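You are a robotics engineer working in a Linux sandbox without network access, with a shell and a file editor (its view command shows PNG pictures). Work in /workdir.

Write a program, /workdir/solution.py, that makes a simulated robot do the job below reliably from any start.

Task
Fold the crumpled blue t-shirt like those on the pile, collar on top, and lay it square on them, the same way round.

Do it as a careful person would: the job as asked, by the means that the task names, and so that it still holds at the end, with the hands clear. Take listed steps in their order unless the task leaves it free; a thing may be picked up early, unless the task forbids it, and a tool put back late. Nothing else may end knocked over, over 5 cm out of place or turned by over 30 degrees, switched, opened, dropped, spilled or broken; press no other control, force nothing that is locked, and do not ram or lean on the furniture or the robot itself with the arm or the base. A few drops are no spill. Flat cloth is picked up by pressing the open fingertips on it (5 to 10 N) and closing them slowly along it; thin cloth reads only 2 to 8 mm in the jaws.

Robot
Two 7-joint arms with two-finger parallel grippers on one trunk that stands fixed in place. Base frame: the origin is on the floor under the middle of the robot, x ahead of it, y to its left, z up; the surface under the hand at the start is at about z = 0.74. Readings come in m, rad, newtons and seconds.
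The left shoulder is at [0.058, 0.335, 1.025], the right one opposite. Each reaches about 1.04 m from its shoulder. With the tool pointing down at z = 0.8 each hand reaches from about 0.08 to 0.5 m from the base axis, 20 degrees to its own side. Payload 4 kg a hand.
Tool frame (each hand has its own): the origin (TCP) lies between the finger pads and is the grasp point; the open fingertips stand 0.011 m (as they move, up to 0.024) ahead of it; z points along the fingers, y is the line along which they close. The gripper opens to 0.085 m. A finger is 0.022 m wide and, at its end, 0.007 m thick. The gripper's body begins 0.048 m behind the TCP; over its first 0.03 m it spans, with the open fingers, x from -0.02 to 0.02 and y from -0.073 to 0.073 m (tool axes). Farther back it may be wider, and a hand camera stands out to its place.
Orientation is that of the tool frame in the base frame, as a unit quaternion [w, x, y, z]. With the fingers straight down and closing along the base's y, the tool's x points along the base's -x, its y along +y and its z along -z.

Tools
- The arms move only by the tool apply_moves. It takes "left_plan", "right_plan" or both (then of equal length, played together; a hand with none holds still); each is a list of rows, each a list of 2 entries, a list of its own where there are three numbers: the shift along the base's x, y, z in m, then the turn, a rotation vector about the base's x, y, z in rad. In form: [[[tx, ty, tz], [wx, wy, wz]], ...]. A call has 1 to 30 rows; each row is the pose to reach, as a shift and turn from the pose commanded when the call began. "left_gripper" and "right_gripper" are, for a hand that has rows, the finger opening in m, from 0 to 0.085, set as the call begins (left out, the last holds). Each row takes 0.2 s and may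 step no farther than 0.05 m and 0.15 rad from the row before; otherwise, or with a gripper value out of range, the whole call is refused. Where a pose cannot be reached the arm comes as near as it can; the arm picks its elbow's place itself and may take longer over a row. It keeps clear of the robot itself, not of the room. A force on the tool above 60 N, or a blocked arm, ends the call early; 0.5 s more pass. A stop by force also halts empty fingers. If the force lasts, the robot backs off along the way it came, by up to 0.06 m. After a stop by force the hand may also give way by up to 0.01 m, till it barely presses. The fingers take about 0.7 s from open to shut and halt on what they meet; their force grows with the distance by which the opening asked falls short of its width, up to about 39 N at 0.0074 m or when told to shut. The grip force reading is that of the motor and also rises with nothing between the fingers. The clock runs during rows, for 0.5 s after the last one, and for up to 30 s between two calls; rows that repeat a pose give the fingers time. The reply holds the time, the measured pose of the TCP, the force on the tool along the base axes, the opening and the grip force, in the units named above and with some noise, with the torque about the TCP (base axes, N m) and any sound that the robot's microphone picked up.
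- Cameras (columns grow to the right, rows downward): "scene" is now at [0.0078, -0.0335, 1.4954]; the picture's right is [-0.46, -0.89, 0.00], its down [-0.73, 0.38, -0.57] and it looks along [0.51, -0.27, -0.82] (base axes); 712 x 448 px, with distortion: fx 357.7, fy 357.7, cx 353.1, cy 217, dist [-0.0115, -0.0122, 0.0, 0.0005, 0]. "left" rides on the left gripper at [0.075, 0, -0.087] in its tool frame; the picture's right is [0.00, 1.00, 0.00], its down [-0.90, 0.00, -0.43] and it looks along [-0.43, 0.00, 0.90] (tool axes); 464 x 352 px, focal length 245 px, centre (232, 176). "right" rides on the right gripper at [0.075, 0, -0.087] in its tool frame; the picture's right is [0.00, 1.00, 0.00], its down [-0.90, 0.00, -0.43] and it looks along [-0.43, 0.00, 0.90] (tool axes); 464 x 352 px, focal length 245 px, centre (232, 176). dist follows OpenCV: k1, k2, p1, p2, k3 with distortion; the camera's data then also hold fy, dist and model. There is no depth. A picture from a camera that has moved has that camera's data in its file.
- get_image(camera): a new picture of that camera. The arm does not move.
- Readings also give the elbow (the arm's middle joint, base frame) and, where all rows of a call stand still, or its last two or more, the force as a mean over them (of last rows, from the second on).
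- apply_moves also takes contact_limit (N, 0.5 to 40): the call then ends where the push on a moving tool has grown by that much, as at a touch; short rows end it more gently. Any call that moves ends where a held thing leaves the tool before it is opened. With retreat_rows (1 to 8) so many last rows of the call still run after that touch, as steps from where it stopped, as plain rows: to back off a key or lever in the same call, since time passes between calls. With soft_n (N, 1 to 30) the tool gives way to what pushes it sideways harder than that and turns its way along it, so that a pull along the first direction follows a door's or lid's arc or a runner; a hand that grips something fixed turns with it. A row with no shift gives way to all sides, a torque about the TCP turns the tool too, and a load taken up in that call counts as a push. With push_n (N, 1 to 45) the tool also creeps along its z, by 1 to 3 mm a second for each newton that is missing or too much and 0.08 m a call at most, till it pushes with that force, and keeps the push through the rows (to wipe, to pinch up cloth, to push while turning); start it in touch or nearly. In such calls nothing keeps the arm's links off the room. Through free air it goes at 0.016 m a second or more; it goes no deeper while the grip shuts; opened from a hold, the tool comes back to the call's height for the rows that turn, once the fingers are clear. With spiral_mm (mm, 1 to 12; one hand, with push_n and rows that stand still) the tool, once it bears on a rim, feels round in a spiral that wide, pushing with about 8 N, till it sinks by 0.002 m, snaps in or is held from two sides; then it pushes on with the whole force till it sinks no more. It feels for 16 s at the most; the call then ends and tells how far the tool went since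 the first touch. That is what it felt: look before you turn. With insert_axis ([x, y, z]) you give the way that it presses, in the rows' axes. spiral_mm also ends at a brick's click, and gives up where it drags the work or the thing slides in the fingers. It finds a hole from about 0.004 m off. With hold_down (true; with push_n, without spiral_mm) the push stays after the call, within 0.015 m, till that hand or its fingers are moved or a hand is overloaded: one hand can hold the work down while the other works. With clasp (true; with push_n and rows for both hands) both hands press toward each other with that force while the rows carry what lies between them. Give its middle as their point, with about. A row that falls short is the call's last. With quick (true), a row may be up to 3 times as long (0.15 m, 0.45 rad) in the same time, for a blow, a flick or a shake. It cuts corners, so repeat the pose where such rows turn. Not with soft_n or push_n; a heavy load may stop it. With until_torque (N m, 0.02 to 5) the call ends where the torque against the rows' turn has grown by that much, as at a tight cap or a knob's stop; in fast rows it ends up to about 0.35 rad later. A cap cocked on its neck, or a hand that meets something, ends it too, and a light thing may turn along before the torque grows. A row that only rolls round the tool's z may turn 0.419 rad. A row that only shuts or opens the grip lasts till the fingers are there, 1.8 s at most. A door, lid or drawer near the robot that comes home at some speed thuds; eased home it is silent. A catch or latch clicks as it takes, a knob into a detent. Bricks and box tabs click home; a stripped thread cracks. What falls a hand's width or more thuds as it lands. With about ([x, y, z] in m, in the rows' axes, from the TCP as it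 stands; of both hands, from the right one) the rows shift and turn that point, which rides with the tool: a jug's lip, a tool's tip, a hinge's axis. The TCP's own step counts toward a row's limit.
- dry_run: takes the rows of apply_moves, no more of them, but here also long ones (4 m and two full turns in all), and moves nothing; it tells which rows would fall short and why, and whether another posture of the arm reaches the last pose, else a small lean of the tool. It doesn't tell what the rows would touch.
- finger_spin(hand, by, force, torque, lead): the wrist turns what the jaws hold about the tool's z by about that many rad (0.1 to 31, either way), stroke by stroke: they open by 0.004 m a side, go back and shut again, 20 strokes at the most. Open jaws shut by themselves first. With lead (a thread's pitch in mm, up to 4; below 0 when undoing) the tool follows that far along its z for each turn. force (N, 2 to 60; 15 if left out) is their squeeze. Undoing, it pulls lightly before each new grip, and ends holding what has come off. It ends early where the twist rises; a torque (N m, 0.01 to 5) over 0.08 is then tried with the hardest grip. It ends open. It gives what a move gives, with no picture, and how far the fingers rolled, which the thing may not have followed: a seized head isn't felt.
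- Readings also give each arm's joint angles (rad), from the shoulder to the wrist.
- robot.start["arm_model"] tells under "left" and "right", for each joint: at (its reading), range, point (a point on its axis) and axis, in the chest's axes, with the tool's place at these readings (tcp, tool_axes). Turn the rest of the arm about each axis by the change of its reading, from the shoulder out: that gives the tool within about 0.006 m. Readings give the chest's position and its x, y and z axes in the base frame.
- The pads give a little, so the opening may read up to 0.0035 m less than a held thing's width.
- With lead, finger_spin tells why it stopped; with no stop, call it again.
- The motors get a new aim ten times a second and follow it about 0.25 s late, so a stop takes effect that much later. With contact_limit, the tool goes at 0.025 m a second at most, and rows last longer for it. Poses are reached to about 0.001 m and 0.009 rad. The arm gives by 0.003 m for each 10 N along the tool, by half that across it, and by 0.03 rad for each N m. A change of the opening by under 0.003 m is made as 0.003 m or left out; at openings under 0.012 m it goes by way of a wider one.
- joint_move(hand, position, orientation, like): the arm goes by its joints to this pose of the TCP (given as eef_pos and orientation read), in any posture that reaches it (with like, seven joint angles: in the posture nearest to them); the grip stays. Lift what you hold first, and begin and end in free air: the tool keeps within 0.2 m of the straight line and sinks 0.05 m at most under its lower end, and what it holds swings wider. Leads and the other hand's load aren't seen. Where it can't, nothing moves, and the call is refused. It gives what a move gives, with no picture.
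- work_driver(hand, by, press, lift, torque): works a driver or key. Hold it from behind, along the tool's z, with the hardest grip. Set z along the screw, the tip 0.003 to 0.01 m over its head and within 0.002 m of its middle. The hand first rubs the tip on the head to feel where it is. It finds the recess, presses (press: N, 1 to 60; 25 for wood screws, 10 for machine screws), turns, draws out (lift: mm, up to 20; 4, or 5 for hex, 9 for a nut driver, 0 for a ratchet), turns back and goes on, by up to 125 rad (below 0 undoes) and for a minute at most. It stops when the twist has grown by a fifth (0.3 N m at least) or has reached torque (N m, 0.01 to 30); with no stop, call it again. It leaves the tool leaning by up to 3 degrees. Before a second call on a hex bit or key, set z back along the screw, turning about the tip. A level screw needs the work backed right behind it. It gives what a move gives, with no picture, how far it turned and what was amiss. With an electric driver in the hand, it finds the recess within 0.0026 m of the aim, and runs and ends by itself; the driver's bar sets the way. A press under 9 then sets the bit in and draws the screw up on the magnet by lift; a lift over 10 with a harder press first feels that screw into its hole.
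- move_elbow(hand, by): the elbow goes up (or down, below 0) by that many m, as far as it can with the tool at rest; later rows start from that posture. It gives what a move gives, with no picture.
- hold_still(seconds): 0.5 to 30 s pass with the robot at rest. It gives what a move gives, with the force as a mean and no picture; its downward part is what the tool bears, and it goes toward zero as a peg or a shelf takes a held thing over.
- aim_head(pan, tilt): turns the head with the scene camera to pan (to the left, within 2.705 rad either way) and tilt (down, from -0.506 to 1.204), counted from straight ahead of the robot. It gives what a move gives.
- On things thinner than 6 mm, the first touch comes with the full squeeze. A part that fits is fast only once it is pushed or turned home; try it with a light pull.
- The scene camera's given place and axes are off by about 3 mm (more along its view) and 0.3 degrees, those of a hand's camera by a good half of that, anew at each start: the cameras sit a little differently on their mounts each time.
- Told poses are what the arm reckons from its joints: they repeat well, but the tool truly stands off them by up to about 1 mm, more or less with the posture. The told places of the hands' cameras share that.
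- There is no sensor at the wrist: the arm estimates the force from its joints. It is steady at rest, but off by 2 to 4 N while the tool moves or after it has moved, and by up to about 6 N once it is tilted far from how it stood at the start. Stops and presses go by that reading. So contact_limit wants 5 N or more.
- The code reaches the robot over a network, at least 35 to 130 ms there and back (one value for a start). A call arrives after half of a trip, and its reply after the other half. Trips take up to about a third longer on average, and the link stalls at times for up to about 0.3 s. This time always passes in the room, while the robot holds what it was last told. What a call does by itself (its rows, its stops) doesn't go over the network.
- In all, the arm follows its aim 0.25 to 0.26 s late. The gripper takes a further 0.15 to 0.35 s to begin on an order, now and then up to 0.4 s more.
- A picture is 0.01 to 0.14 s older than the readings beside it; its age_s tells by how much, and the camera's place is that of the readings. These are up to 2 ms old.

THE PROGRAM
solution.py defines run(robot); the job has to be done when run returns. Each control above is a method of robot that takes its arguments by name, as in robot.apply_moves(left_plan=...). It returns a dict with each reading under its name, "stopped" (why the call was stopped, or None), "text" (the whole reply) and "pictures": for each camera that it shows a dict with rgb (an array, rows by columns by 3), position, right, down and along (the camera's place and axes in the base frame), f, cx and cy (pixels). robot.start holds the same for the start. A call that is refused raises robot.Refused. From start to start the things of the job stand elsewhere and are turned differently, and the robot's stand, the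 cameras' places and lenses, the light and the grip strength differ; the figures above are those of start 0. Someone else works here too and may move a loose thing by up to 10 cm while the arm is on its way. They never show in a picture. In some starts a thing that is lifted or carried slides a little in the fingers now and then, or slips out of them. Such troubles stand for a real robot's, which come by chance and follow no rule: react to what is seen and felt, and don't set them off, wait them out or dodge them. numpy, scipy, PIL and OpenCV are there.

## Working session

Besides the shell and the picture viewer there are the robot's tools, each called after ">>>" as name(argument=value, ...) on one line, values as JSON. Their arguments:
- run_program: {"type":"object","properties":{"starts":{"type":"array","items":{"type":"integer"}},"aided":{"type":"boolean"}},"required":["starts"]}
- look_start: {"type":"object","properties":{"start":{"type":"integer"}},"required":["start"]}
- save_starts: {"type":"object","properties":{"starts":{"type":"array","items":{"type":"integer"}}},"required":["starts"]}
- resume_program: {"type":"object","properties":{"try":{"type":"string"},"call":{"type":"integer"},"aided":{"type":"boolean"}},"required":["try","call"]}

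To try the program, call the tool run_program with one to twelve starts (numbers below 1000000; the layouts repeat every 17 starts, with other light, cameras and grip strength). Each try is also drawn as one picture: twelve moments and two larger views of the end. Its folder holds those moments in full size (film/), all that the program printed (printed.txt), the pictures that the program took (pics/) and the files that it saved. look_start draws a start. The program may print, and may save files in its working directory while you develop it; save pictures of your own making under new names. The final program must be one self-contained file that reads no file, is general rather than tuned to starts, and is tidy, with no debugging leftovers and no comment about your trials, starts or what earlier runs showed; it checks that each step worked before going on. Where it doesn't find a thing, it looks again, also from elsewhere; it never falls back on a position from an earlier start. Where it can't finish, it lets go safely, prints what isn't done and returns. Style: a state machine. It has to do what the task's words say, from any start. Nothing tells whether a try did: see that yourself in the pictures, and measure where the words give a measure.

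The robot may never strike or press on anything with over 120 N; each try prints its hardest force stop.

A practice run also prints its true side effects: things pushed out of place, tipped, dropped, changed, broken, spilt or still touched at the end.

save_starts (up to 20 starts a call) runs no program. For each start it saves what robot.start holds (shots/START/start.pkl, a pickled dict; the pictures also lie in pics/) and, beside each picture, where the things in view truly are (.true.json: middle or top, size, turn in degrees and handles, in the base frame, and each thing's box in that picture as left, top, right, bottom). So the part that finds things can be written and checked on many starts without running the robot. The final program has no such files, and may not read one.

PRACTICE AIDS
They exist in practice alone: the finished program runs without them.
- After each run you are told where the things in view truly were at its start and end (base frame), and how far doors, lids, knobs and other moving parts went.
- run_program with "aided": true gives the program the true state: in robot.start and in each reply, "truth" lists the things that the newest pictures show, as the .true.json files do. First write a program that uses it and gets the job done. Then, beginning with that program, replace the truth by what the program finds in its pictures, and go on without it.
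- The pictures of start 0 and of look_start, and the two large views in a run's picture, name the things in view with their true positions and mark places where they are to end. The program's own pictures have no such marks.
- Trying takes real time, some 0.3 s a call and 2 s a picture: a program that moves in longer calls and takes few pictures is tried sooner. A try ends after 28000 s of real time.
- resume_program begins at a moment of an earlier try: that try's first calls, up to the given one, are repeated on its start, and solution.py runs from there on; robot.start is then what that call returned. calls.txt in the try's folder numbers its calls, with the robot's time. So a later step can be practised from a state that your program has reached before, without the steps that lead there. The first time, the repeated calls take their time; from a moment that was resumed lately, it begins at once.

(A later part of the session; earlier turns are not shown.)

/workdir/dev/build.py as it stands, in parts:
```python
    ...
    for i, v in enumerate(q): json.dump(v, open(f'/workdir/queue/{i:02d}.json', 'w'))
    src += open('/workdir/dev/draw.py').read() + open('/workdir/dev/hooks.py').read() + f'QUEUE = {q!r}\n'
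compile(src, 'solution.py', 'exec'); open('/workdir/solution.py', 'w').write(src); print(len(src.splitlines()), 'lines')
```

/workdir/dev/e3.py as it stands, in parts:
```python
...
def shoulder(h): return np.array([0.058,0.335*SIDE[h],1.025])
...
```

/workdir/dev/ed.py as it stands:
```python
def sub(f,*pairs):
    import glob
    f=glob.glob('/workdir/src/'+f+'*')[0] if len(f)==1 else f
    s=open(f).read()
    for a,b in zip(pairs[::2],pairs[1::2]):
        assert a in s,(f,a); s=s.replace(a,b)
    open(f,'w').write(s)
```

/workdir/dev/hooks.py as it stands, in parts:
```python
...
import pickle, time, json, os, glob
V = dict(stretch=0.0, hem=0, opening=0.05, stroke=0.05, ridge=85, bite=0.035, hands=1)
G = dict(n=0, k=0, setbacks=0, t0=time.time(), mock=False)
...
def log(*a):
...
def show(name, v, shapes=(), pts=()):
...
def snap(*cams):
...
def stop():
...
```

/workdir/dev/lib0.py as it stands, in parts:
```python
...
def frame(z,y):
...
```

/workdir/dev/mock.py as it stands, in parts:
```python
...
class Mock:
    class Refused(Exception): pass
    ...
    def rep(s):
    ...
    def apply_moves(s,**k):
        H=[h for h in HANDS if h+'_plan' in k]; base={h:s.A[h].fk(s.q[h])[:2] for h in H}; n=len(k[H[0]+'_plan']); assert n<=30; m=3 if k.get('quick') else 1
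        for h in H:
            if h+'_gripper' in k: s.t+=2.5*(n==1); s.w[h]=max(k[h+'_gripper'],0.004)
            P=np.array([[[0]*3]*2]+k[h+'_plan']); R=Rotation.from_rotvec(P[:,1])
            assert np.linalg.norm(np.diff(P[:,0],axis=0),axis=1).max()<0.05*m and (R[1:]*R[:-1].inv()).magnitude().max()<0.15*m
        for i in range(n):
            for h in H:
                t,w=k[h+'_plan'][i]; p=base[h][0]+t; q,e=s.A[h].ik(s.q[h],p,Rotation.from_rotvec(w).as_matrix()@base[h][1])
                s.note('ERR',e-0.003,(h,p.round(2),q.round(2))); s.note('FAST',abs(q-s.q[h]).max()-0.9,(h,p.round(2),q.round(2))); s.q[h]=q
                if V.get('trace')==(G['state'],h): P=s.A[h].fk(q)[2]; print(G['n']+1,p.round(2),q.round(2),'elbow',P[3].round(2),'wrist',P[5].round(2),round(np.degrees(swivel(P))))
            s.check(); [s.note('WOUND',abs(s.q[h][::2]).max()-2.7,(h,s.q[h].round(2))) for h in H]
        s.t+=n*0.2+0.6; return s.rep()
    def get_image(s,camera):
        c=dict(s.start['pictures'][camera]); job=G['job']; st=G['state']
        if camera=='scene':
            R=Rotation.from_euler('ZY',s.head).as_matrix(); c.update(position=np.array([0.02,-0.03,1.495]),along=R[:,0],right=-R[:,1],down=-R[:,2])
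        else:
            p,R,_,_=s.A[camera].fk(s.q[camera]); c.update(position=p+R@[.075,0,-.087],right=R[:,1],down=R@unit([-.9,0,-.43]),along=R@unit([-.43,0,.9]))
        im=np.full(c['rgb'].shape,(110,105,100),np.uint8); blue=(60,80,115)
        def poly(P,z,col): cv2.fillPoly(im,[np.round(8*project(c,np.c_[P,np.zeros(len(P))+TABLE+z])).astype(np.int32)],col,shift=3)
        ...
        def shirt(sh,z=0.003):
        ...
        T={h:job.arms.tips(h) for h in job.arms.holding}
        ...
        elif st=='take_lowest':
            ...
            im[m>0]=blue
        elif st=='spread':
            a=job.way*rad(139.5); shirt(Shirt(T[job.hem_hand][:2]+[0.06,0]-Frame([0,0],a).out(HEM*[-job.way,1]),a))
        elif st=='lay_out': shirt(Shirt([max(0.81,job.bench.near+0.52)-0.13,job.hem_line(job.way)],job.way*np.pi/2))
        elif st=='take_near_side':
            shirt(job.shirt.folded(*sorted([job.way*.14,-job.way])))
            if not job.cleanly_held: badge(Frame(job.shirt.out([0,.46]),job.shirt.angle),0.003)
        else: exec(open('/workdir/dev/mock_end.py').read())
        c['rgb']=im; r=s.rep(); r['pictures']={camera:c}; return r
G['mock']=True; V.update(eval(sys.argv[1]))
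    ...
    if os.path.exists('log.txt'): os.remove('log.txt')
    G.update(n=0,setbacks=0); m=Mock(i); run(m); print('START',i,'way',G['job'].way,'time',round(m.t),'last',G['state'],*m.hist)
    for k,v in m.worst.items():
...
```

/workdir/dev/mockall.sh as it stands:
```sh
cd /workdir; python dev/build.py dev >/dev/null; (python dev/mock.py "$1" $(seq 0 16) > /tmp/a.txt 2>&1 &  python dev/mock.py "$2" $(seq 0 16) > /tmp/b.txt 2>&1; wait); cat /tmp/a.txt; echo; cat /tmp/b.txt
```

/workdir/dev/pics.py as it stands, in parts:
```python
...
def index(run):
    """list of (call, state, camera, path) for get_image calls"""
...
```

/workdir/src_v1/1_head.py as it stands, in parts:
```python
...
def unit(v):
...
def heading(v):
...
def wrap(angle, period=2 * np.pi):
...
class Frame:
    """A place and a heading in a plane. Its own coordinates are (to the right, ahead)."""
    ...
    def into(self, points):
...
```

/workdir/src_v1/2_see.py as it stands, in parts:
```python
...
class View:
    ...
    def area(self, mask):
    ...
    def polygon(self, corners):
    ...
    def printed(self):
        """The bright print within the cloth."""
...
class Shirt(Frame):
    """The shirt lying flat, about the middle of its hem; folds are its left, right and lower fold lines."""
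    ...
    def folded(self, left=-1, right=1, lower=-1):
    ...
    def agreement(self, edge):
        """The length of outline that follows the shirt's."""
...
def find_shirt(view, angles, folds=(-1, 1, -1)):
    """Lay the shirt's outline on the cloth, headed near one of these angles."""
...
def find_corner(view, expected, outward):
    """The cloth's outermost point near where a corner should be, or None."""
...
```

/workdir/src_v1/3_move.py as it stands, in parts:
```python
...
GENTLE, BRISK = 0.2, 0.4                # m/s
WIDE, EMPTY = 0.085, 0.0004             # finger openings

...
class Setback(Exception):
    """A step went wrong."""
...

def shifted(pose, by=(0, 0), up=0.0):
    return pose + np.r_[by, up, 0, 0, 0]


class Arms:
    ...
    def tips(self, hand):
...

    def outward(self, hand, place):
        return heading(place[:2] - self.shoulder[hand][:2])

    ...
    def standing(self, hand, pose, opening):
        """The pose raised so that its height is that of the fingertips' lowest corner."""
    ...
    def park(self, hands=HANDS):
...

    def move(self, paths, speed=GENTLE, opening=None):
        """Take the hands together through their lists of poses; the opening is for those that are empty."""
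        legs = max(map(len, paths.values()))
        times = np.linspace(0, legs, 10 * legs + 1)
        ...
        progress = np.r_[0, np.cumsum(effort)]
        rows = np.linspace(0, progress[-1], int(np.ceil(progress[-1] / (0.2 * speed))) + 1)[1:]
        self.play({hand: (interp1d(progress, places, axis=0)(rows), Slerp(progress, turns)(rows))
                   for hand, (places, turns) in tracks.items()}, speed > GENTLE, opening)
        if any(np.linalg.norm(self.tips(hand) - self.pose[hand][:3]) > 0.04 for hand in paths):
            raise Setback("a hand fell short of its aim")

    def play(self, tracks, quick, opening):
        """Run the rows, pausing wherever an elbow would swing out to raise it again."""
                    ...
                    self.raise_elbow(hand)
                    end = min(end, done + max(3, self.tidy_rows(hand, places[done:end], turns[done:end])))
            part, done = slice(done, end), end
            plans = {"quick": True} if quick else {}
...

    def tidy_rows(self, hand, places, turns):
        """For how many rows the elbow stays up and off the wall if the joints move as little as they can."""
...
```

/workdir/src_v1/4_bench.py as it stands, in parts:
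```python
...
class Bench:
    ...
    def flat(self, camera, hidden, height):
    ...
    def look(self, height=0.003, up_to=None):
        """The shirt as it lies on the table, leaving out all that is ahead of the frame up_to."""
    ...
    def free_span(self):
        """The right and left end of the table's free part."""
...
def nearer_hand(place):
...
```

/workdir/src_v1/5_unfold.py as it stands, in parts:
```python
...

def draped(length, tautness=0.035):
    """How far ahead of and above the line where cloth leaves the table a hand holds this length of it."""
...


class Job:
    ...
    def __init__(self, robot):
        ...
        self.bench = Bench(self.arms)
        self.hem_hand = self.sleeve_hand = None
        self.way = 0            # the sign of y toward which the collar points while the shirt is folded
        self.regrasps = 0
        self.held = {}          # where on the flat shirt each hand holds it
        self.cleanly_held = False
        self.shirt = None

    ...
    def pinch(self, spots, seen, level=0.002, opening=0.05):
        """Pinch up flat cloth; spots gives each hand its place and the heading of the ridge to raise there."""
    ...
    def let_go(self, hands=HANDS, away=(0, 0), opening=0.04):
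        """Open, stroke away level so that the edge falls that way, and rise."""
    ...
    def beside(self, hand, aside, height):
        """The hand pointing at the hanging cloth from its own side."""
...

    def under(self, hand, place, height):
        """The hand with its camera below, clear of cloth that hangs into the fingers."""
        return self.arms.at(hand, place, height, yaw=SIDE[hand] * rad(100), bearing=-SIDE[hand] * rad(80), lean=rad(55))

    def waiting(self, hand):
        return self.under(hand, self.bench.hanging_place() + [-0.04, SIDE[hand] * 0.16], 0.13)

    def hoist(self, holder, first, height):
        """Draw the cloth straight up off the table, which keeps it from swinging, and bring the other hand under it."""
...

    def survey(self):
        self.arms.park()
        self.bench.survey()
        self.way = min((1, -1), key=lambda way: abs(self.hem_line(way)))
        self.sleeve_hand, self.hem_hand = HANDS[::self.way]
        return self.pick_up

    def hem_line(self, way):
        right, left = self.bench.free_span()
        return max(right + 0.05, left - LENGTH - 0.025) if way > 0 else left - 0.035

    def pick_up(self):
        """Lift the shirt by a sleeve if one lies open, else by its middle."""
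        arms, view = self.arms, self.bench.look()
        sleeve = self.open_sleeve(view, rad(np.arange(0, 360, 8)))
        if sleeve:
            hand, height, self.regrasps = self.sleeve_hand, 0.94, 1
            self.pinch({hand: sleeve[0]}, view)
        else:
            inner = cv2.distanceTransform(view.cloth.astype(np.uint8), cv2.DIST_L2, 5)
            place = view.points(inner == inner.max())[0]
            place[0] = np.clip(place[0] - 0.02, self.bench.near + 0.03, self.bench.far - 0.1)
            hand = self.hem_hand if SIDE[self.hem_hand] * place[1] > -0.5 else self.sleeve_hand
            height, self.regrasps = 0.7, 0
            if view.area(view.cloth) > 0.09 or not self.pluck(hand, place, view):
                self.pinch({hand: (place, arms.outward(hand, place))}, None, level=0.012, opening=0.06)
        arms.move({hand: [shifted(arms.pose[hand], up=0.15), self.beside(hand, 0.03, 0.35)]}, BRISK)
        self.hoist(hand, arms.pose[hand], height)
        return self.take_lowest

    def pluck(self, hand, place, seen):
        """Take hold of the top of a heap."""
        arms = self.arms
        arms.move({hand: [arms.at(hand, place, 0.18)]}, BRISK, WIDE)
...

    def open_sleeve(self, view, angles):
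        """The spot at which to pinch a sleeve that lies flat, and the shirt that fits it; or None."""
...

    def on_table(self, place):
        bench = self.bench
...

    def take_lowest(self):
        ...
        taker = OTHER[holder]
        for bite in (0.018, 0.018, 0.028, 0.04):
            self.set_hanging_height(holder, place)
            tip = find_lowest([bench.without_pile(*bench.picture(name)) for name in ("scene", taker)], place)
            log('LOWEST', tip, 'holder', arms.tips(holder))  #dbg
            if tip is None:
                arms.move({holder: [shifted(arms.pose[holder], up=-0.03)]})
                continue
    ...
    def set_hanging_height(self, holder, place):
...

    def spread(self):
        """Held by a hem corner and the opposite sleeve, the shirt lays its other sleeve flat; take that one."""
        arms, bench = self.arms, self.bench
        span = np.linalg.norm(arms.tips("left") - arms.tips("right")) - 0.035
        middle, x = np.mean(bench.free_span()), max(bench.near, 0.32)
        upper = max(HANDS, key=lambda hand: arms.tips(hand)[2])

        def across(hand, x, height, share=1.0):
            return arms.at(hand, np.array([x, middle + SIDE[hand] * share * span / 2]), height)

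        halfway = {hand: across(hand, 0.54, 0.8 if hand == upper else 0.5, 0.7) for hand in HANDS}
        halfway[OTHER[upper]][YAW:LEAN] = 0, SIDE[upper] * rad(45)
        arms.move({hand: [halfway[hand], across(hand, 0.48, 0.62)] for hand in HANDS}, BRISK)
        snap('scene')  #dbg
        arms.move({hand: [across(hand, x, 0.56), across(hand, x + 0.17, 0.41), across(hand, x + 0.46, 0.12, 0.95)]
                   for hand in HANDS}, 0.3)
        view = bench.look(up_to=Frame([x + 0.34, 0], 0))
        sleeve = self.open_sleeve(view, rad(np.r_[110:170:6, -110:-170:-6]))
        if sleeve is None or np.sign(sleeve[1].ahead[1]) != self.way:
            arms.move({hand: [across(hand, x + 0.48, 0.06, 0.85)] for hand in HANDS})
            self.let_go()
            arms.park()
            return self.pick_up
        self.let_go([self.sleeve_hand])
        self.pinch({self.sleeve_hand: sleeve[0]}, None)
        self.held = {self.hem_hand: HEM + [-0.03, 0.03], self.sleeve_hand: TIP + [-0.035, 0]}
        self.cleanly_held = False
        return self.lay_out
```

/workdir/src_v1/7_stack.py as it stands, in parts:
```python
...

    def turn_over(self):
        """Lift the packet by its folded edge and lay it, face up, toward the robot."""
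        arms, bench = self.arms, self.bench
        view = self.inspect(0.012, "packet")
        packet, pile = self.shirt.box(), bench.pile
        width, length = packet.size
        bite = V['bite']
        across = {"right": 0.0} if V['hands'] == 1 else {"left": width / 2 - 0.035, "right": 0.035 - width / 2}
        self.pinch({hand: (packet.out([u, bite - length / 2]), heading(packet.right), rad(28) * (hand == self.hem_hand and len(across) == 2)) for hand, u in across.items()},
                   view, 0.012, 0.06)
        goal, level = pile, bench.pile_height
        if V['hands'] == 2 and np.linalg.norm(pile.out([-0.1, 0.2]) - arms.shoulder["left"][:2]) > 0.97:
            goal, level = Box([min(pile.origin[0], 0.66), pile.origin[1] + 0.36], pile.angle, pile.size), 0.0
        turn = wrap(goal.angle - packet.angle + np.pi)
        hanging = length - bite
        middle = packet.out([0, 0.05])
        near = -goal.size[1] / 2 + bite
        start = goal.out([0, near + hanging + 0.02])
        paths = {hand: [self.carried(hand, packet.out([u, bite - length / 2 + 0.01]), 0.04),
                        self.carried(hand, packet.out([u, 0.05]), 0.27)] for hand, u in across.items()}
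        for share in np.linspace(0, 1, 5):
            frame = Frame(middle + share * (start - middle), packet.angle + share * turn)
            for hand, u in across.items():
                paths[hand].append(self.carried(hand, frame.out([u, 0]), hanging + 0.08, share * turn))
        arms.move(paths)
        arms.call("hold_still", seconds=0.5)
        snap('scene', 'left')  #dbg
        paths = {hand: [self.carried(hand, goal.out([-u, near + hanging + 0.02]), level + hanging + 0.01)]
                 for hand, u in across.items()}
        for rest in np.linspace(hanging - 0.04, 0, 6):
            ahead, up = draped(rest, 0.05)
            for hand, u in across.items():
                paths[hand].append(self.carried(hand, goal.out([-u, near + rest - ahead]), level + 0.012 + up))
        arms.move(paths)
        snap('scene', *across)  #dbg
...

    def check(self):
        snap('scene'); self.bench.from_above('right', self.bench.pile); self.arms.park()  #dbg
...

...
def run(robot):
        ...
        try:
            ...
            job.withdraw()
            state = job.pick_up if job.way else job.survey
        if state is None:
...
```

```bash
cd /workdir/dev && python - <<'E'
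from ed import sub
sub('3', '''    def move(self, paths, speed=GENTLE, opening=None):
        """Take the hands together through their lists of poses; the opening is for those that are empty."""
''','''    def move(self, paths, speed=GENTLE, opening=None, steady=False):
        """Take the hands together through their lists of poses; the opening is for those that are empty.

        A steady move is averaged over one swing of the hanging shirt, so that it starts none.
        """
''', '''        rows = np.linspace(0, progress[-1], int(np.ceil(progress[-1] / (0.2 * speed))) + 1)[1:]
        self.play({hand: (interp1d(progress, places, axis=0)(rows), Slerp(progress, turns)(rows))
                   for hand, (places, turns) in tracks.items()}, speed > GENTLE, opening)
''','''        count, span = int(np.ceil(progress[-1] / (0.2 * speed))), SWING_ROWS if steady else 1
        if steady:
            count = min(count, 31 - span)
        rows = np.linspace(0, progress[-1], count + 1)
        self.play({hand: (averaged(interp1d(progress, places, axis=0)(rows), span),
                          Slerp(progress, turns)(averaged(rows, span).clip(0, progress[-1])))
                   for hand, (places, turns) in tracks.items()}, rows[1] > 0.2 * GENTLE, opening)
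''', '''def shifted(''','''def averaged(rows, span):
    """The running mean of the rows after the first, carried on until it has come to rest on the last."""
    return rows[np.clip(np.arange(1, len(rows) + span - 1)[:, None] - np.arange(span), 0, len(rows) - 1)].mean(1)


def shifted(''', '''WIDE, EMPTY''','''SWING_ROWS = 7
WIDE, EMPTY''', '''                    end = min(end, done + max(3, self.tidy_rows(hand, places[done:end], turns[done:end])))
''','''                    if not steady:
                        end = min(end, done + max(3, self.tidy_rows(hand, places[done:end], turns[done:end])))
''','def play(self, tracks, quick, opening):','def play(self, tracks, quick, opening, steady):','rows[1] > 0.2 * GENTLE, opening)','rows[1] > 0.2 * GENTLE, opening, steady)',
'''    def outward(self''','''    def farthest(self, hand, y, reach=0.98):
        """How far ahead a hand can still work near the table at this y."""
        return self.shoulder[hand][0] + np.sqrt(max(reach ** 2 - (y - self.shoulder[hand][1]) ** 2, 0))

    def outward(self''')
E
python - <<'E'
s=open('/workdir/src/5_unfold.py').read()
a=s.index('    def survey(self):'); b=s.index('    def pluck(')
s=s[:a]+'''    def survey(self):
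        self.arms.park()
        self.bench.survey()
        return self.pick_up

    def pick_up(self):
        """Lift the shirt by a sleeve if one lies open, else by its nearest corner; a heap by its middle."""
        arms, view = self.arms, self.bench.look()
        sleeve, edge = self.open_sleeve(view, rad(np.arange(0, 360, 8))), view.edge()
        inner = cv2.distanceTransform(view.cloth.astype(np.uint8), cv2.DIST_L2, 5)
        middle = view.points(inner == inner.max())[0]
        corner = edge[np.argmax(np.linalg.norm(edge - middle, axis=1) - 2 * edge[:, 0])]
        self.regrasps, height = 1, 0.94
        if sleeve:
            hand = self.able_hand(sleeve[0], sleeve[1][0])
            self.pinch({hand: sleeve[1]}, view)
        elif view.area(view.cloth) > 0.09 and self.on_table(corner):
            hand = nearer_hand(corner)
            self.pinch({hand: (corner + 0.03 * unit(middle - corner), heading(middle - corner))}, view)
        else:
            middle[0] = np.clip(middle[0] - 0.02, self.bench.near + 0.03, min(self.bench.far - 0.1, 0.9))
            hand, height, self.regrasps = nearer_hand(middle), 0.7, 0
            hand = self.able_hand(V['first'], middle) if V['first'] else hand; middle += V['off']  #dbg
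            if not self.pluck(hand, middle, view):
                self.pinch({hand: (middle, arms.outward(hand, middle))}, None, level=0.012, opening=0.06)
        arms.move({hand: [shifted(arms.pose[hand], up=0.15), self.beside(hand, 0.03, 0.35)]}, BRISK)
        self.hoist(hand, arms.pose[hand], height)
        return self.take_lowest

    def able_hand(self, hand, place):
        return hand if place[0] < self.arms.farthest(hand, place[1], 0.92) else nearer_hand(place)

'''+s[b:]
a=s.index('    def open_sleeve('); b=s.index('    def on_table(')
s=s[:a]+'''    def open_sleeve(self, view, angles, face_up=None):
        """For a sleeve that lies flat: the hand that holds it when the print faces the robot, and where to pinch."""
        shirt, edge = find_shirt(view, angles), view.edge()
        face_up = view.shows_print() if face_up is None else face_up
        show('sleeve', view, [shirt]); log('sleeve fit', shirt, shirt.agreement(edge), 'face up', face_up)  #dbg
        for side in sorted((1, -1), key=lambda side: shirt.out(TIP * [side, 1])[0]):
            tip = shirt.out(TIP * [side, 1])
            corner = find_corner(view, tip, side * shirt.right)
            if corner is None:
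                continue
            log('   tip off', corner - tip, shirt.agreement(edge[np.linalg.norm(edge - tip, axis=1) < 0.12]))  #dbg
            if shirt.agreement(edge) > 0.5 and np.linalg.norm(corner - tip) < 0.04 and self.on_table(corner):
                return HANDS[int((side > 0) == face_up)], (corner - side * 0.035 * shirt.right, heading(shirt.right))
        return None

'''+s[b:]
a=s.index('    def spread(self):')
s=s[:a]+'''    def spread(self):
        """Held by a hem corner and the opposite sleeve, the shirt lays its other sleeve flat; take that one."""
        arms, bench = self.arms, self.bench
        span = np.linalg.norm(arms.tips("left") - arms.tips("right")) - 0.04
        upper = max(HANDS, key=lambda hand: arms.tips(hand)[2])
        halfway = {hand: self.apart(hand, 0.7 * span, 0.54, 0.8 if hand == upper else 0.5) for hand in HANDS}
        halfway[OTHER[upper]][YAW:LEAN] = 0, SIDE[upper] * rad(45)
        arms.move({hand: [halfway[hand], self.apart(hand, span, 0.48, 0.6), self.apart(hand, span, NEAREST, 0.55)]
                   for hand in HANDS}, BRISK, steady=True)
        snap('scene')  #dbg
        x = max(0.8, bench.near + 0.51)
        arms.move({hand: [self.apart(hand, span, x - 0.1, 0.17), self.apart(hand, span - 0.03, x, 0.11)]
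                   for hand in HANDS}, BRISK, steady=True)
        view = bench.look()
        face_up = view.shows_print()
        view.leave_out(Frame([x - 0.1, 0], 0))
        sleeve = self.open_sleeve(view, rad(np.r_[110:170:6, -110:-170:-6]), face_up)
        hem_hand = sleeve and HANDS[int(np.cos(sleeve[1][1]) > 0)]
        if sleeve and V['anyface']: sleeve = hem_hand, sleeve[1]  #dbg
        if sleeve is None or sleeve[0] != hem_hand:
            arms.move({hand: [self.apart(hand, 0.85 * span, x, 0.06)] for hand in HANDS})
            self.let_go()
            arms.park()
            return self.pick_up
        self.let_go([hem_hand])
        self.pinch({hem_hand: sleeve[1]}, None)
        self.span = min(0.65, span - 0.04)
        return self.lay_by_sleeves

    def apart(self, hand, span, x, height, yaw=None):
        """One of two hands that hold the shirt stretched across the table's free part."""
        return self.arms.at(hand, np.array([x, np.mean(self.bench.free_span()) + SIDE[hand] * span / 2]), height, yaw)

    def hang(self, span, length, yaws):
        """Lift the shirt clear of the table, close to the robot."""
        paths = {}
        for hand in HANDS:
            x = (self.arms.pose[hand][0] + 0.6) / 2
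            paths[hand] = [shifted(self.arms.pose[hand], up=0.05), self.apart(hand, span - 0.02, x, 0.3, yaws[hand]),
                           self.apart(hand, span, 0.48, length - 0.05, yaws[hand]),
                           self.apart(hand, span, NEAREST, length + 0.045, yaws[hand])]
            paths[hand][1][1] = (paths[hand][0][1] + paths[hand][2][1]) / 2
        self.arms.move(paths, BRISK, steady=True)
        snap('scene')  #dbg

    def lay_by_sleeves(self):
        """Held by both sleeves, the shirt lays its hem flat."""
        arms, span, x = self.arms, self.span, max(0.84, self.bench.near + 0.545)
        self.hang(span, 0.56, dict.fromkeys(HANDS))
        arms.move({hand: [self.apart(hand, span, x - 0.17, 0.22), self.apart(hand, span, x, 0.04)] for hand in HANDS},
                  BRISK, steady=True)
        self.let_go()
        arms.park()
        return self.take_hem

'''
s=s.replace('''        self.hem_hand = self.sleeve_hand = None
        self.way = 0            # the sign of y toward which the collar points while the shirt is folded
        self.regrasps = 0
        self.held = {}          # where on the flat shirt each hand holds it
        self.cleanly_held = False
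''','''        self.regrasps = 0
        self.span = 0.0         # how far apart the hands hold the shirt
''').replace('''def draped(''','''NEAREST = 0.27                          # the least x at which both hands hold the shirt up


def draped(''')
s=s.replace('''    def under(self, hand, place, height):''','''    def under(self, hand, place, height, lean=rad(55)):''').replace("bearing=-SIDE[hand] * rad(80), lean=rad(55))","bearing=-SIDE[hand] * rad(80), lean=lean)")
s=s.replace("[-0.04, SIDE[hand] * 0.16], 0.13)","[-0.04, SIDE[hand] * 0.16], 0.15, rad(72))")
open('/workdir/src/5_unfold.py','w').write(s)
E
python - <<'E'
from ed import sub
sub('2','''    def points(self, mask):''','''    def leave_out(self, frame):
        """Forget all that lies ahead of a frame."""
        beyond = self.polygon(frame.out([[-2, 0], [2, 0], [2, 2], [-2, 2]]))
        self.known[beyond] = self.cloth[beyond] = False

    def points(self, mask):''','''

def find_table(''','''
    def shows_print(self):
        log('print area', self.area(self.printed()) * 1e4)  #dbg
        return self.area(self.printed()) > 0.0002


def find_table(''')
sub('4','''    def look(self, height=0.003, up_to=None):
        """The shirt as it lies on the table, leaving out all that is ahead of the frame up_to."""''','''    def look(self, height=0.003):
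        """The shirt as it lies on the table."""''','''        if up_to:
            beyond = view.polygon(up_to.out([[-2, 0], [2, 0], [2, 2], [-2, 2]]))
            view.known[beyond] = view.cloth[beyond] = False
''','')
E
grep -h -A2 "swivel" ../runs/006_start*/log.txt | grep -A2 -B1 move_elbow | sed -e 's/F\[[^]]*\] //g' | cut -c1-150 | head -24
```

```text
   swivel left 28.1719
 #110 move_elbow  real 15 t=170.7 | [0.54 0.   0.7 ] w0.0024 e0.39 | [ 0.5   -0.161  0.13 ] w0.0853 e-0.33 
   swivel left 20.861 [-0.389, 0.323, -0.757, 0.955, -0.836, 1.236, 1.035]
 #111 apply_moves l5 real 22 t=172.5 | [ 0.54  -0.     0.883] w0.0024 e0.40 | [ 0.5   -0.161  0.129] w0.0853 e-0.33 
--
   swivel left 17.3183
 #20 move_elbow  real 31 t=40.0 | [0.54  0.029 0.349] w0.0115 e0.35 | [ 0.558 -0.329  0.619] w0.0851 e-0.34 
   swivel left 12.3419 [-0.099, 0.396, -0.454, 1.443, -0.506, 1.054, -0.101]
 #21 apply_moves l16,r16 real 190 t=44.3 | [0.54  0.001 0.7  ] w0.0108 e0.40 | [ 0.5   -0.161  0.13 ] w0.0851 e-0.33 
--
   swivel right 15.0529
 #33 move_elbow  real 26 t=65.4 | [0.54  0.364 0.4  ] w0.0037 e0.39 | [0.54  0.107 0.35 ] w0.0853 e-0.27 
   swivel right 7.3547 [0.342, 0.48, -0.215, 1.278, -0.515, 0.99, -0.305]
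 #34 apply_moves l14,r14 real 113 t=69.7 | [0.541 0.236 0.92 ] w0.0037 e0.45 | [0.501 0.075 0.131] w0.0853 e-0.31 
--
   swivel left 32.0279
 #64 move_elbow  real 28 t=115.0 | [0.665 0.521 0.415] w0.0037 e0.43 | [0.652 0.036 0.294] w0.0024 e-0.18 
   swivel left 14.3946 [-0.508, 0.475, -0.401, 0.958, 0.248, 1.295, 0.168]
 #65 apply_moves r6,l6 real 34 t=116.8 | [0.817 0.519 0.252] w0.0037 e0.45 | [0.798 0.035 0.127] w0.0024 e-0.16 
--
   swivel right 18.5507
 #88 move_elbow  real 31 t=144.8 | [0.558 0.328 0.62 ] w0.0609 e0.34 | [0.67  0.406 0.014] w0.0044 e0.01 
   swivel right 10.6686 [0.951, 1.414, 0.211, 0.887, 0.166, -0.33, -0.367]
 #89 apply_moves r8 real 67 t=147.4 | [0.558 0.329 0.62 ] w0.0609 e0.34 | [0.538 0.204 0.344] w0.0044 e-0.24 
```

```bash
cd /workdir && cat > src/6_fold.py <<'E'
    def take_hem(self):
        arms, view = self.arms, self.bench.look()
        face_up = view.shows_print()
        view.leave_out(Frame([view.edge()[:, 0].min() + 0.3, 0], 0))
        shirt = find_shirt(view, rad(np.arange(-32, 33, 8)))
        corners = {hand: find_corner(view, shirt.out(HEM * [-SIDE[hand], 1]), -SIDE[hand] * shirt.right - shirt.ahead)
                   for hand in HANDS}
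        show('hem', view, [shirt], [c for c in corners.values() if c is not None]); log('HEM', shirt, shirt.agreement(view.edge()), 'face up', face_up, *corners.values())  #dbg
        if any(corner is None or not self.on_table(corner) for corner in corners.values()):
            raise Setback("the hem does not lie on the table")
        if abs(np.linalg.norm(corners["left"] - corners["right"]) - 2 * HEM[0]) > 0.06:
            raise Setback("the hem does not lie open")
        inset = V['inset']
        self.pinch({hand: (corner + SIDE[hand] * inset[0] * shirt.right + inset[1] * shirt.ahead,
                           shirt.angle + SIDE[hand] * rad(V['ridge'])) for hand, corner in corners.items()},
                   view, opening=V['opening'])
        self.span = 2 * (HEM[0] - inset[0]) + V['stretch']
        return self.lay_by_hem

    def lay_by_hem(self):
        """Held by its hem, the whole shirt lies down flat; what the table has no room for is folded back."""
        arms, bench, span = self.arms, self.bench, self.span
        yaws = {hand: arms.pose[hand][YAW] for hand in HANDS}
        bite = V['inset'][1]
        limit = min(bench.far - 0.05, *(arms.farthest(hand, self.apart(hand, span, 0.8, 0)[1], 0.935) for hand in HANDS))
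        self.hang(span, LENGTH - bite, yaws)
        paths = {hand: [self.apart(hand, span, NEAREST + 0.09, LENGTH - bite - 0.04, yaws[hand])] for hand in HANDS}
        collar = max(bench.near - 0.01, NEAREST + 0.03)
        for rest, tautness in ((0.47, 0.07), (0.35, 0.07), (0.25, 0.05)):
            ahead, up = draped(rest, tautness)
            for hand in HANDS:
                paths[hand].append(self.apart(hand, span, collar + LENGTH - bite - rest + ahead, up, yaws[hand]))
        arms.move(paths, steady=True)
        view = bench.look()
        view.leave_out(Frame([collar + 0.38, 0], 0))
        shirt = find_shirt(view, rad([172, 180, 188]))
        cuff = np.clip(shirt.origin[0] - limit, 0.09, 0.2)
        cuff = max(cuff, V['cuff'])  #dbg
        show('midlay', view, [shirt]); log('MIDLAY', collar, shirt.out([0, LENGTH]), shirt, shirt.agreement(view.edge()), 'cuff', cuff)  #dbg
        starts = {hand: shirt.out([SIDE[hand] * span / 2, bite]) for hand in HANDS}
        crease, (ahead, up) = Frame(shirt.out([0, cuff]), shirt.angle), draped(cuff - bite + 0.03)
        self.lower_flap(starts, crease, 0.012, [(0.03 - ahead, up)])
        self.shirt = shirt.folded(lower=cuff)
        return self.fold_sides

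    # ------------------------------------------------------------ states: folding

    def carried(self, hand, place, height, turn=0.0):
        """A pose that keeps the held cloth headed as it is."""
        arms = self.arms
        return arms.standing(hand, arms.at(hand, place, height, yaw=arms.pose[hand][YAW] + turn), 0.035)

    def flap(self, hand, start, crease, level, rise=None):
        """The way over a crease, a frame that heads the way the flap goes: it neither drags the cloth nor slackens it."""
        along, reach = crease.into(start) * [1, -1]
        rise = rise or [(0.008 - reach, 0.025), (-0.25 * reach, 0.75 * reach + 0.01), (0, 0.75 * reach + 0.015)]
        fall = [(0.3 * reach, level + 0.7 * reach), (reach - 0.03, level + 0.02), (reach - 0.01, level)]
        return [self.carried(hand, crease.out([along, ahead]), up) for ahead, up in rise + fall]

    def lower_flap(self, starts, crease, level, rise=None):
        self.arms.move({hand: self.flap(hand, start, crease, level, rise) for hand, start in starts.items()})
        snap('scene', *starts)  #dbg
        self.let_go(list(starts), V['stroke'] * crease.ahead, opening=0.035)
        self.arms.park(list(starts))

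    def inspect(self, height, what):
        """Find the partly folded shirt again and make sure that it has the shape it should."""
        view = self.bench.look(height)
        shirt = find_shirt(view, self.shirt.angle + rad(np.arange(-24, 25, 8)), self.shirt.folds)
        depth = shirt.depth(view.edge())
        show(what, view, [shirt]); log('INSPECT', what, self.shirt, '->', shirt, 'out', -depth.min(), 'in', depth.max(), 'size', shirt.box().size)  #dbg
        if np.abs(depth).max() > 0.15:
            stop()  #dbg
            raise Setback(f"the {what} is not neat")
        self.shirt = shirt
        return view

    def side_crease(self, hand):
        return Frame(self.shirt.out([SIDE[hand] * self.bench.pile.size[0] / 2, 0]), self.shirt.angle + SIDE[hand] * np.pi / 2)

    def fold_sides(self):
        arms, view, shirt = self.arms, self.inspect(0.003, "shirt"), self.shirt
        along = shirt.folds[2] + min(shirt.folds[2] / 2, V['along'])
        starts = {hand: shirt.out([SIDE[hand] * (HEM[0] - V['inset'][1]), along]) for hand in HANDS}
        self.pinch({hand: (start, shirt.angle) for hand, start in starts.items()}, view, 0.005, V['opening'])
        arms.move({hand: self.flap(hand, start, self.side_crease(hand), 0.016) for hand, start in starts.items()})
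        snap('scene', *starts)  #dbg
        self.let_go(opening=0.03)
        arms.park()
        return self.fold_sleeves

    def fold_sleeves(self):
        view, shirt = self.bench.look(), self.shirt
        tips = {hand: find_corner(view, shirt.out(TIP * [SIDE[hand], 1]), SIDE[hand] * shirt.right) for hand in HANDS}
        tips = {hand: tip for hand, tip in tips.items() if tip is not None}
        show('tips', view, [shirt], list(tips.values())); log('TIPS', *[shirt.into(t) for t in tips.values()])  #dbg
        inward = {hand: -SIDE[hand] * 0.032 * shirt.right - 0.008 * shirt.ahead for hand in tips}
        self.pinch({hand: (tip + inward[hand], shirt.angle) for hand, tip in tips.items()}, view, opening=V['opening'])
        for hand in tips:
            self.lower_flap({hand: shirt.out(TIP * [SIDE[hand], 1]) + inward[hand]}, self.side_crease(hand), 0.016)
        half = self.bench.pile.size[0] / 2
        self.shirt = shirt.folded(-half, half, shirt.folds[2])
        return self.fold_hem

    def fold_hem(self):
        view, shirt = self.inspect(0.008, "strip"), self.shirt
        lower = LENGTH - self.bench.pile.size[1] - 0.02
        left, right, cuff = shirt.folds
        if cuff > 0.28: return self.turn_over  #dbg
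        starts = {"left": shirt.out([right - 0.045, cuff + 0.02]), "right": shirt.out([left + 0.045, cuff + 0.02])}
        if V['hem'] == 1 or any(start[0] > self.arms.farthest(hand, start[1], 0.945) for hand, start in starts.items()):
            start = shirt.out([(left + right) / 2, cuff + 0.02])
            starts = {nearer_hand(start): start}
        self.pinch({hand: (start, shirt.angle) for hand, start in starts.items()}, view, 0.01, 0.05)
        self.lower_flap(starts, Frame(shirt.out([0, lower]), shirt.angle), 0.028)
        self.shirt = shirt.folded(left, right, lower)
        return self.turn_over

E
python - <<'E'
s=open('/workdir/src/7_stack.py').read()
a=s.index('    def turn_over'); b=s.index('    def check')
s=s[:a]+'''    def turn_over(self):
        """Lift the packet by its folded edge and lay it, face up, toward the robot."""
        arms, bench = self.arms, self.bench
        view = self.inspect(0.012, "packet")
        packet, pile = self.shirt.box(), bench.pile
        width, length = packet.size
        bite = V['bite']
        across = {"left": width / 2 - 0.04, "right": 0.04 - width / 2}
        corners = {hand: pile.out([-u, length / 2 + 0.03]) for hand, u in across.items()}
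        if V['hands'] == 1 or any(x > arms.farthest(hand, y, 1.0) for hand, (x, y) in corners.items()):
            across = {nearer_hand(pile.origin): 0.0}
        self.pinch({hand: (packet.out([u, bite - length / 2]), packet.angle + SIDE[hand] * rad(V['ridge2']))
                    for hand, u in across.items()}, view, 0.012, 0.06)
        turn, level = wrap(pile.angle - packet.angle + np.pi), bench.pile_height
        hanging, near = length - bite, bite - pile.size[1] / 2
        arms.move({hand: [self.carried(hand, packet.out([u, bite - length / 2 + 0.01]), 0.04),
                          self.carried(hand, packet.out([u, 0.08]), 0.28),
                          self.carried(hand, packet.out([u, 0.15]), hanging + 0.1),
                          self.carried(hand, pile.out([-u, near + hanging + 0.04]), level + hanging + 0.05, turn)]
                   for hand, u in across.items()}, steady=True)
        snap('scene', 'left')  #dbg
        paths = {hand: [self.carried(hand, pile.out([-u, near + hanging - 0.02]), level + hanging - 0.01)]
                 for hand, u in across.items()}
        for rest in np.linspace(hanging - 0.07, 0, 5):
            ahead, up = draped(rest, V['taut'])
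            for hand, u in across.items():
                paths[hand].append(self.carried(hand, pile.out([-u, near + rest - ahead]), level + 0.015 + up))
        arms.move(paths, steady=True)
        snap('scene', *across)  #dbg
        self.let_go(list(across), -V['stroke'] * pile.ahead, 0.06)
        arms.park()
        return self.check

'''+s[b:]
s=s.replace("state = job.pick_up if job.way else job.survey","state = job.pick_up if job.bench.pile else job.survey")
open('/workdir/src/7_stack.py','w').write(s)
import sys; sys.path.insert(0,'/workdir/dev')
from ed import sub
sub('/workdir/dev/hooks.py',"V = dict(stretch=0.0, hem=0, opening=0.05, stroke=0.05, ridge=85, bite=0.035, hands=1)",
 "V = dict(first=None, off=(0, 0), anyface=0, stretch=-0.005, inset=(0.018, 0.025), ridge=85, opening=0.035, cuff=0, along=0.2, hem=2, stroke=0.04, bite=0.035, hands=1, ridge2=85, taut=0.06)")
sub('5','''        for bite in (0.018, 0.018, 0.028, 0.04):
            self.set_hanging_height(holder, place)
''','''        self.set_hanging_height(holder, place)
        for bite in (0.018, 0.018, 0.028, 0.04):
''',"up=-0.03)]})","up=-0.04)]})")
s=open('/workdir/dev/mock.py').read()
a=s.index("        elif st=='spread':"); b=s.index("        c['rgb']=im; r=s.rep()")
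s=s[:a]+'''        elif st=='spread':
            way=1 if s.yl>0.37 else -1; a=way*rad(139.5); shirt(Shirt(T[HANDS[way>0]][:2]+[0.04,0]-Frame([0,0],a).out(HEM*[-way,1]),a))
        elif st=='take_hem': shirt(Shirt([max(0.84,s.x0+0.545)-0.5,np.mean(job.bench.free_span())],0))
        elif st=='lay_by_hem': shirt(Shirt([max(0.3,s.x0-0.01)+LENGTH+0.02,np.mean(job.bench.free_span())],np.pi))
        elif st!='check': shirt(job.shirt)
'''+s[b:]
s=s.replace("'way',G['job'].way,","").replace("            assert np.linalg.norm(np.diff(P[:,0],axis=0),axis=1).max()<0.05*m and (R[1:]*R[:-1].inv()).magnitude().max()<0.15*m","            if not(np.linalg.norm(np.diff(P[:,0],axis=0),axis=1).max()<0.05*m and (R[1:]*R[:-1].inv()).magnitude().max()<0.15*m): raise s.Refused('step')")
open('/workdir/dev/mock.py','w').write(s)
E
bash dev/mockall.sh "dict()" "dict(ridge=45,hands=2,hem=1,first='left')" 2>&1 | cut -c1-170 | head -90
```

```text
START 0 time 238 last check
START 1 time 246 last check
     lay_by_sleeves BACK 0.015 44 left
     lay_by_hem BACK 0.012 58 left
     fold_hem BACK 0.007 91 left
START 2 time 249 last check
     lay_by_hem BACK 0.012 60 left
     fold_hem BACK 0.007 93 left
START 3 time 238 last check
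START 4 time 247 last check
START 5 time 249 last check surveyr checkr
     fold_sides LOW 0.021 72 left
START 6 time 238 last check
START 7 time 239 last check
START 8 time 247 last check
START 9 time 248 last check
     lay_by_hem BACK 0.009 58 right
     turn_over WOUND 0.162 108 ('right', array([-1.02,  0.76,  0.04,  1.43, -0.03,  0.96,  2.86]))
START 10 time 239 last check
START 11 time 247 last check
START 12 time 246 last check
START 13 time 238 last check
START 14 time 247 last check
START 15 time 238 last check
START 16 time 245 last check
     lay_by_sleeves BACK 0.022 45 right
     lay_by_hem BACK 0.021 58 left

Traceback (most recent call last):
  File "/workdir/dev/mock.py", line 82, in <module>
    if os.path.exists('log.txt'): os.remove('log.txt')
                                  ~~~~~~~~~^^^^^^^^^^^
FileNotFoundError: [Errno 2] No such file or directory: 'log.txt'
```

```bash
cd /workdir && wc -l src/*.py dev/*.py && cat dev/hooks.py && cat dev/mockall.sh
```

```text
   74 src/1_head.py
  263 src/2_see.py
  244 src/3_move.py
  143 src/4_bench.py
  236 src/5_unfold.py
  118 src/6_fold.py
   72 src/7_stack.py
   11 dev/build.py
    9 dev/draw.py
   18 dev/e1.py
   20 dev/e2.py
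  143 dev/e3.py
    7 dev/ed.py
   14 dev/held.py
   67 dev/hooks.py
   36 dev/kin.py
   59 dev/lib0.py
   85 dev/mock.py
   41 dev/mock0.py
    1 dev/mock_end.py
   20 dev/pics.py
   10 dev/t1.py
    9 dev/t2.py
   46 dev/util.py
 1746 total

# ================= development hooks
import pickle, time, json, os, glob
V = dict(first=None, off=(0, 0), anyface=0, stretch=-0.005, inset=(0.018, 0.025), ridge=85, opening=0.035, cuff=0, along=0.2, hem=2, stroke=0.04, bite=0.035, hands=1, ridge2=85, taut=0.06)
G = dict(n=0, k=0, setbacks=0, t0=time.time(), mock=False)
PILES = np.array([(.577,-.415),(.459,-.383),(.448,-.233),(.731,-.449),(.616,-.595),(.494,-.84),(.495,-.314),(.606,-.66),(.55,-.70),(.514,-.774),(.637,-.656),(.571,-.662),(.569,-.401),(.663,-.61),(.598,-.564),(.627,-.384),(.475,-.558)])
def fmt(a):
    if isinstance(a, Frame): return f"<{a.origin.round(3)} {np.degrees(a.angle):.1f} {np.round(getattr(a,'folds',getattr(a,'size',[])),3)}>"
    if isinstance(a, (str, Exception, dict)) or a is None: return str(a)
    return str(np.round(np.asarray(a, float), 4).tolist())
def log(*a):
    with open('log.txt', 'a') as f: f.write(' '.join(map(fmt, a)) + '\n')
def show(name, v, shapes=(), pts=()):
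    if not G['mock']: cv2.imwrite(f"v{G['n']:03d}_{name}.png", draw(v, shapes, pts, 1)[..., ::-1])
def snap(*cams):
    if not G['mock']:
        for c in cams: G['job'].arms.picture(c)
def stop():
    G['job'].withdraw(); raise SystemExit
def setback():
    G['setbacks'] += 1
    if G['setbacks'] > V.get('setbacks', 2): stop()
def _call(self, control, **kw):
    t = time.time(); raw = getattr(self.robot, control)(**kw); r = self.now = {**self.now, **raw}; (control != 'get_image' and 'left_joint angles' not in raw) and log('NO JOINTS', control); G['n'] += 1
    what = kw.get('camera') or ','.join(f"{k[0]}{len(v)}" for k, v in kw.items() if k.endswith('plan'))
    if control == 'get_image':
        tr = [x for x in (r.get('truth') or []) if 'work' in x['name']]
        log(f" #{G['n']} pic {what}", {k: tr[0][k] for k in ('centre', 'size', 'top_z', 'own_corners', 'neck') if k in tr[0]} if tr and what == 'scene' else '')
    else:
        log(f" #{G['n']} {control} {what} real {time.time()-t:.0f} t={r['time_s']}", *[f"| {self.tips(h).round(3)} F{r[h+'_force']} w{r[h+'_width']} e{r[h+'_elbow'][1]:.2f}" for h in HANDS], r.get('stopped') or '')
    return r
Arms.call = _call
def checkpoint(job, state):
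    log('=====', state.__name__, 'call', G['n'], 'wall', time.time() - G['t0'])
    if G['mock']: G['state'] = state.__name__; return
    enc = lambda o: ('FRAME', type(o).__name__, o.__dict__) if isinstance(o, Frame) else o
    pickle.dump(dict(state=state.__name__, n=G['n'], V=V, start={k: job.arms.start[k] for k in ('arm_model', 'chest axes', 'chest position')},
                     parts=[{k: enc(v) for k, v in o.__dict__.items() if k not in ('arms', 'bench', 'robot', 'start', 'now')} for o in (job, job.bench, job.arms)]),
                open(f"s{G['n']:03d}_{state.__name__}.pkl", 'wb'))
    if time.time() - G['t0'] > V.get('limit', 3000) or state.__name__ == V.get('until'): raise SystemExit
def resume(job, state):
    G['job'] = job; saved = G.get('saved')
    if saved:
        for o, d in zip((job, job.bench, job.arms), saved['parts']):
            for k, v in d.items():
                if isinstance(v, tuple) and v[0] == 'FRAME': f = object.__new__(globals()[v[1]]); f.__dict__.update(v[2]); v = f
                setattr(o, k, v)
        state = getattr(job, V.get('state', saved['state'])); G['n'] = saved['n']
    log('VARIANT', V)
    return state
_run = run
def run(robot):
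    if not G['mock']:
        for f in sorted(glob.glob('/workdir/queue/*.json')):
            try: os.rename(f, f + '.taken')
            except OSError: continue
            V.update(json.load(open(f + '.taken'))); break
        else:
            if QUEUE: V.update(QUEUE[int(abs(robot.start['left_eef_pos'][0]) * 1e4) % len(QUEUE)])
        if robot.start['time_s'] > 1:
            G['saved'] = pickle.load(open(V['from'], 'rb'))
            for k, v in G['saved']['start'].items(): robot.start[k] = v
    try: _run(robot)
    except SystemExit: pass
    except Exception:
        import traceback; log(traceback.format_exc()); print(traceback.format_exc()[-150:])
    log('END wall', time.time() - G['t0'])
cd /workdir; python dev/build.py dev >/dev/null; (python dev/mock.py "$1" $(seq 0 16) > /tmp/a.txt 2>&1 &  python dev/mock.py "$2" $(seq 0 16) > /tmp/b.txt 2>&1; wait); cat /tmp/a.txt; echo; cat /tmp/b.txt
```

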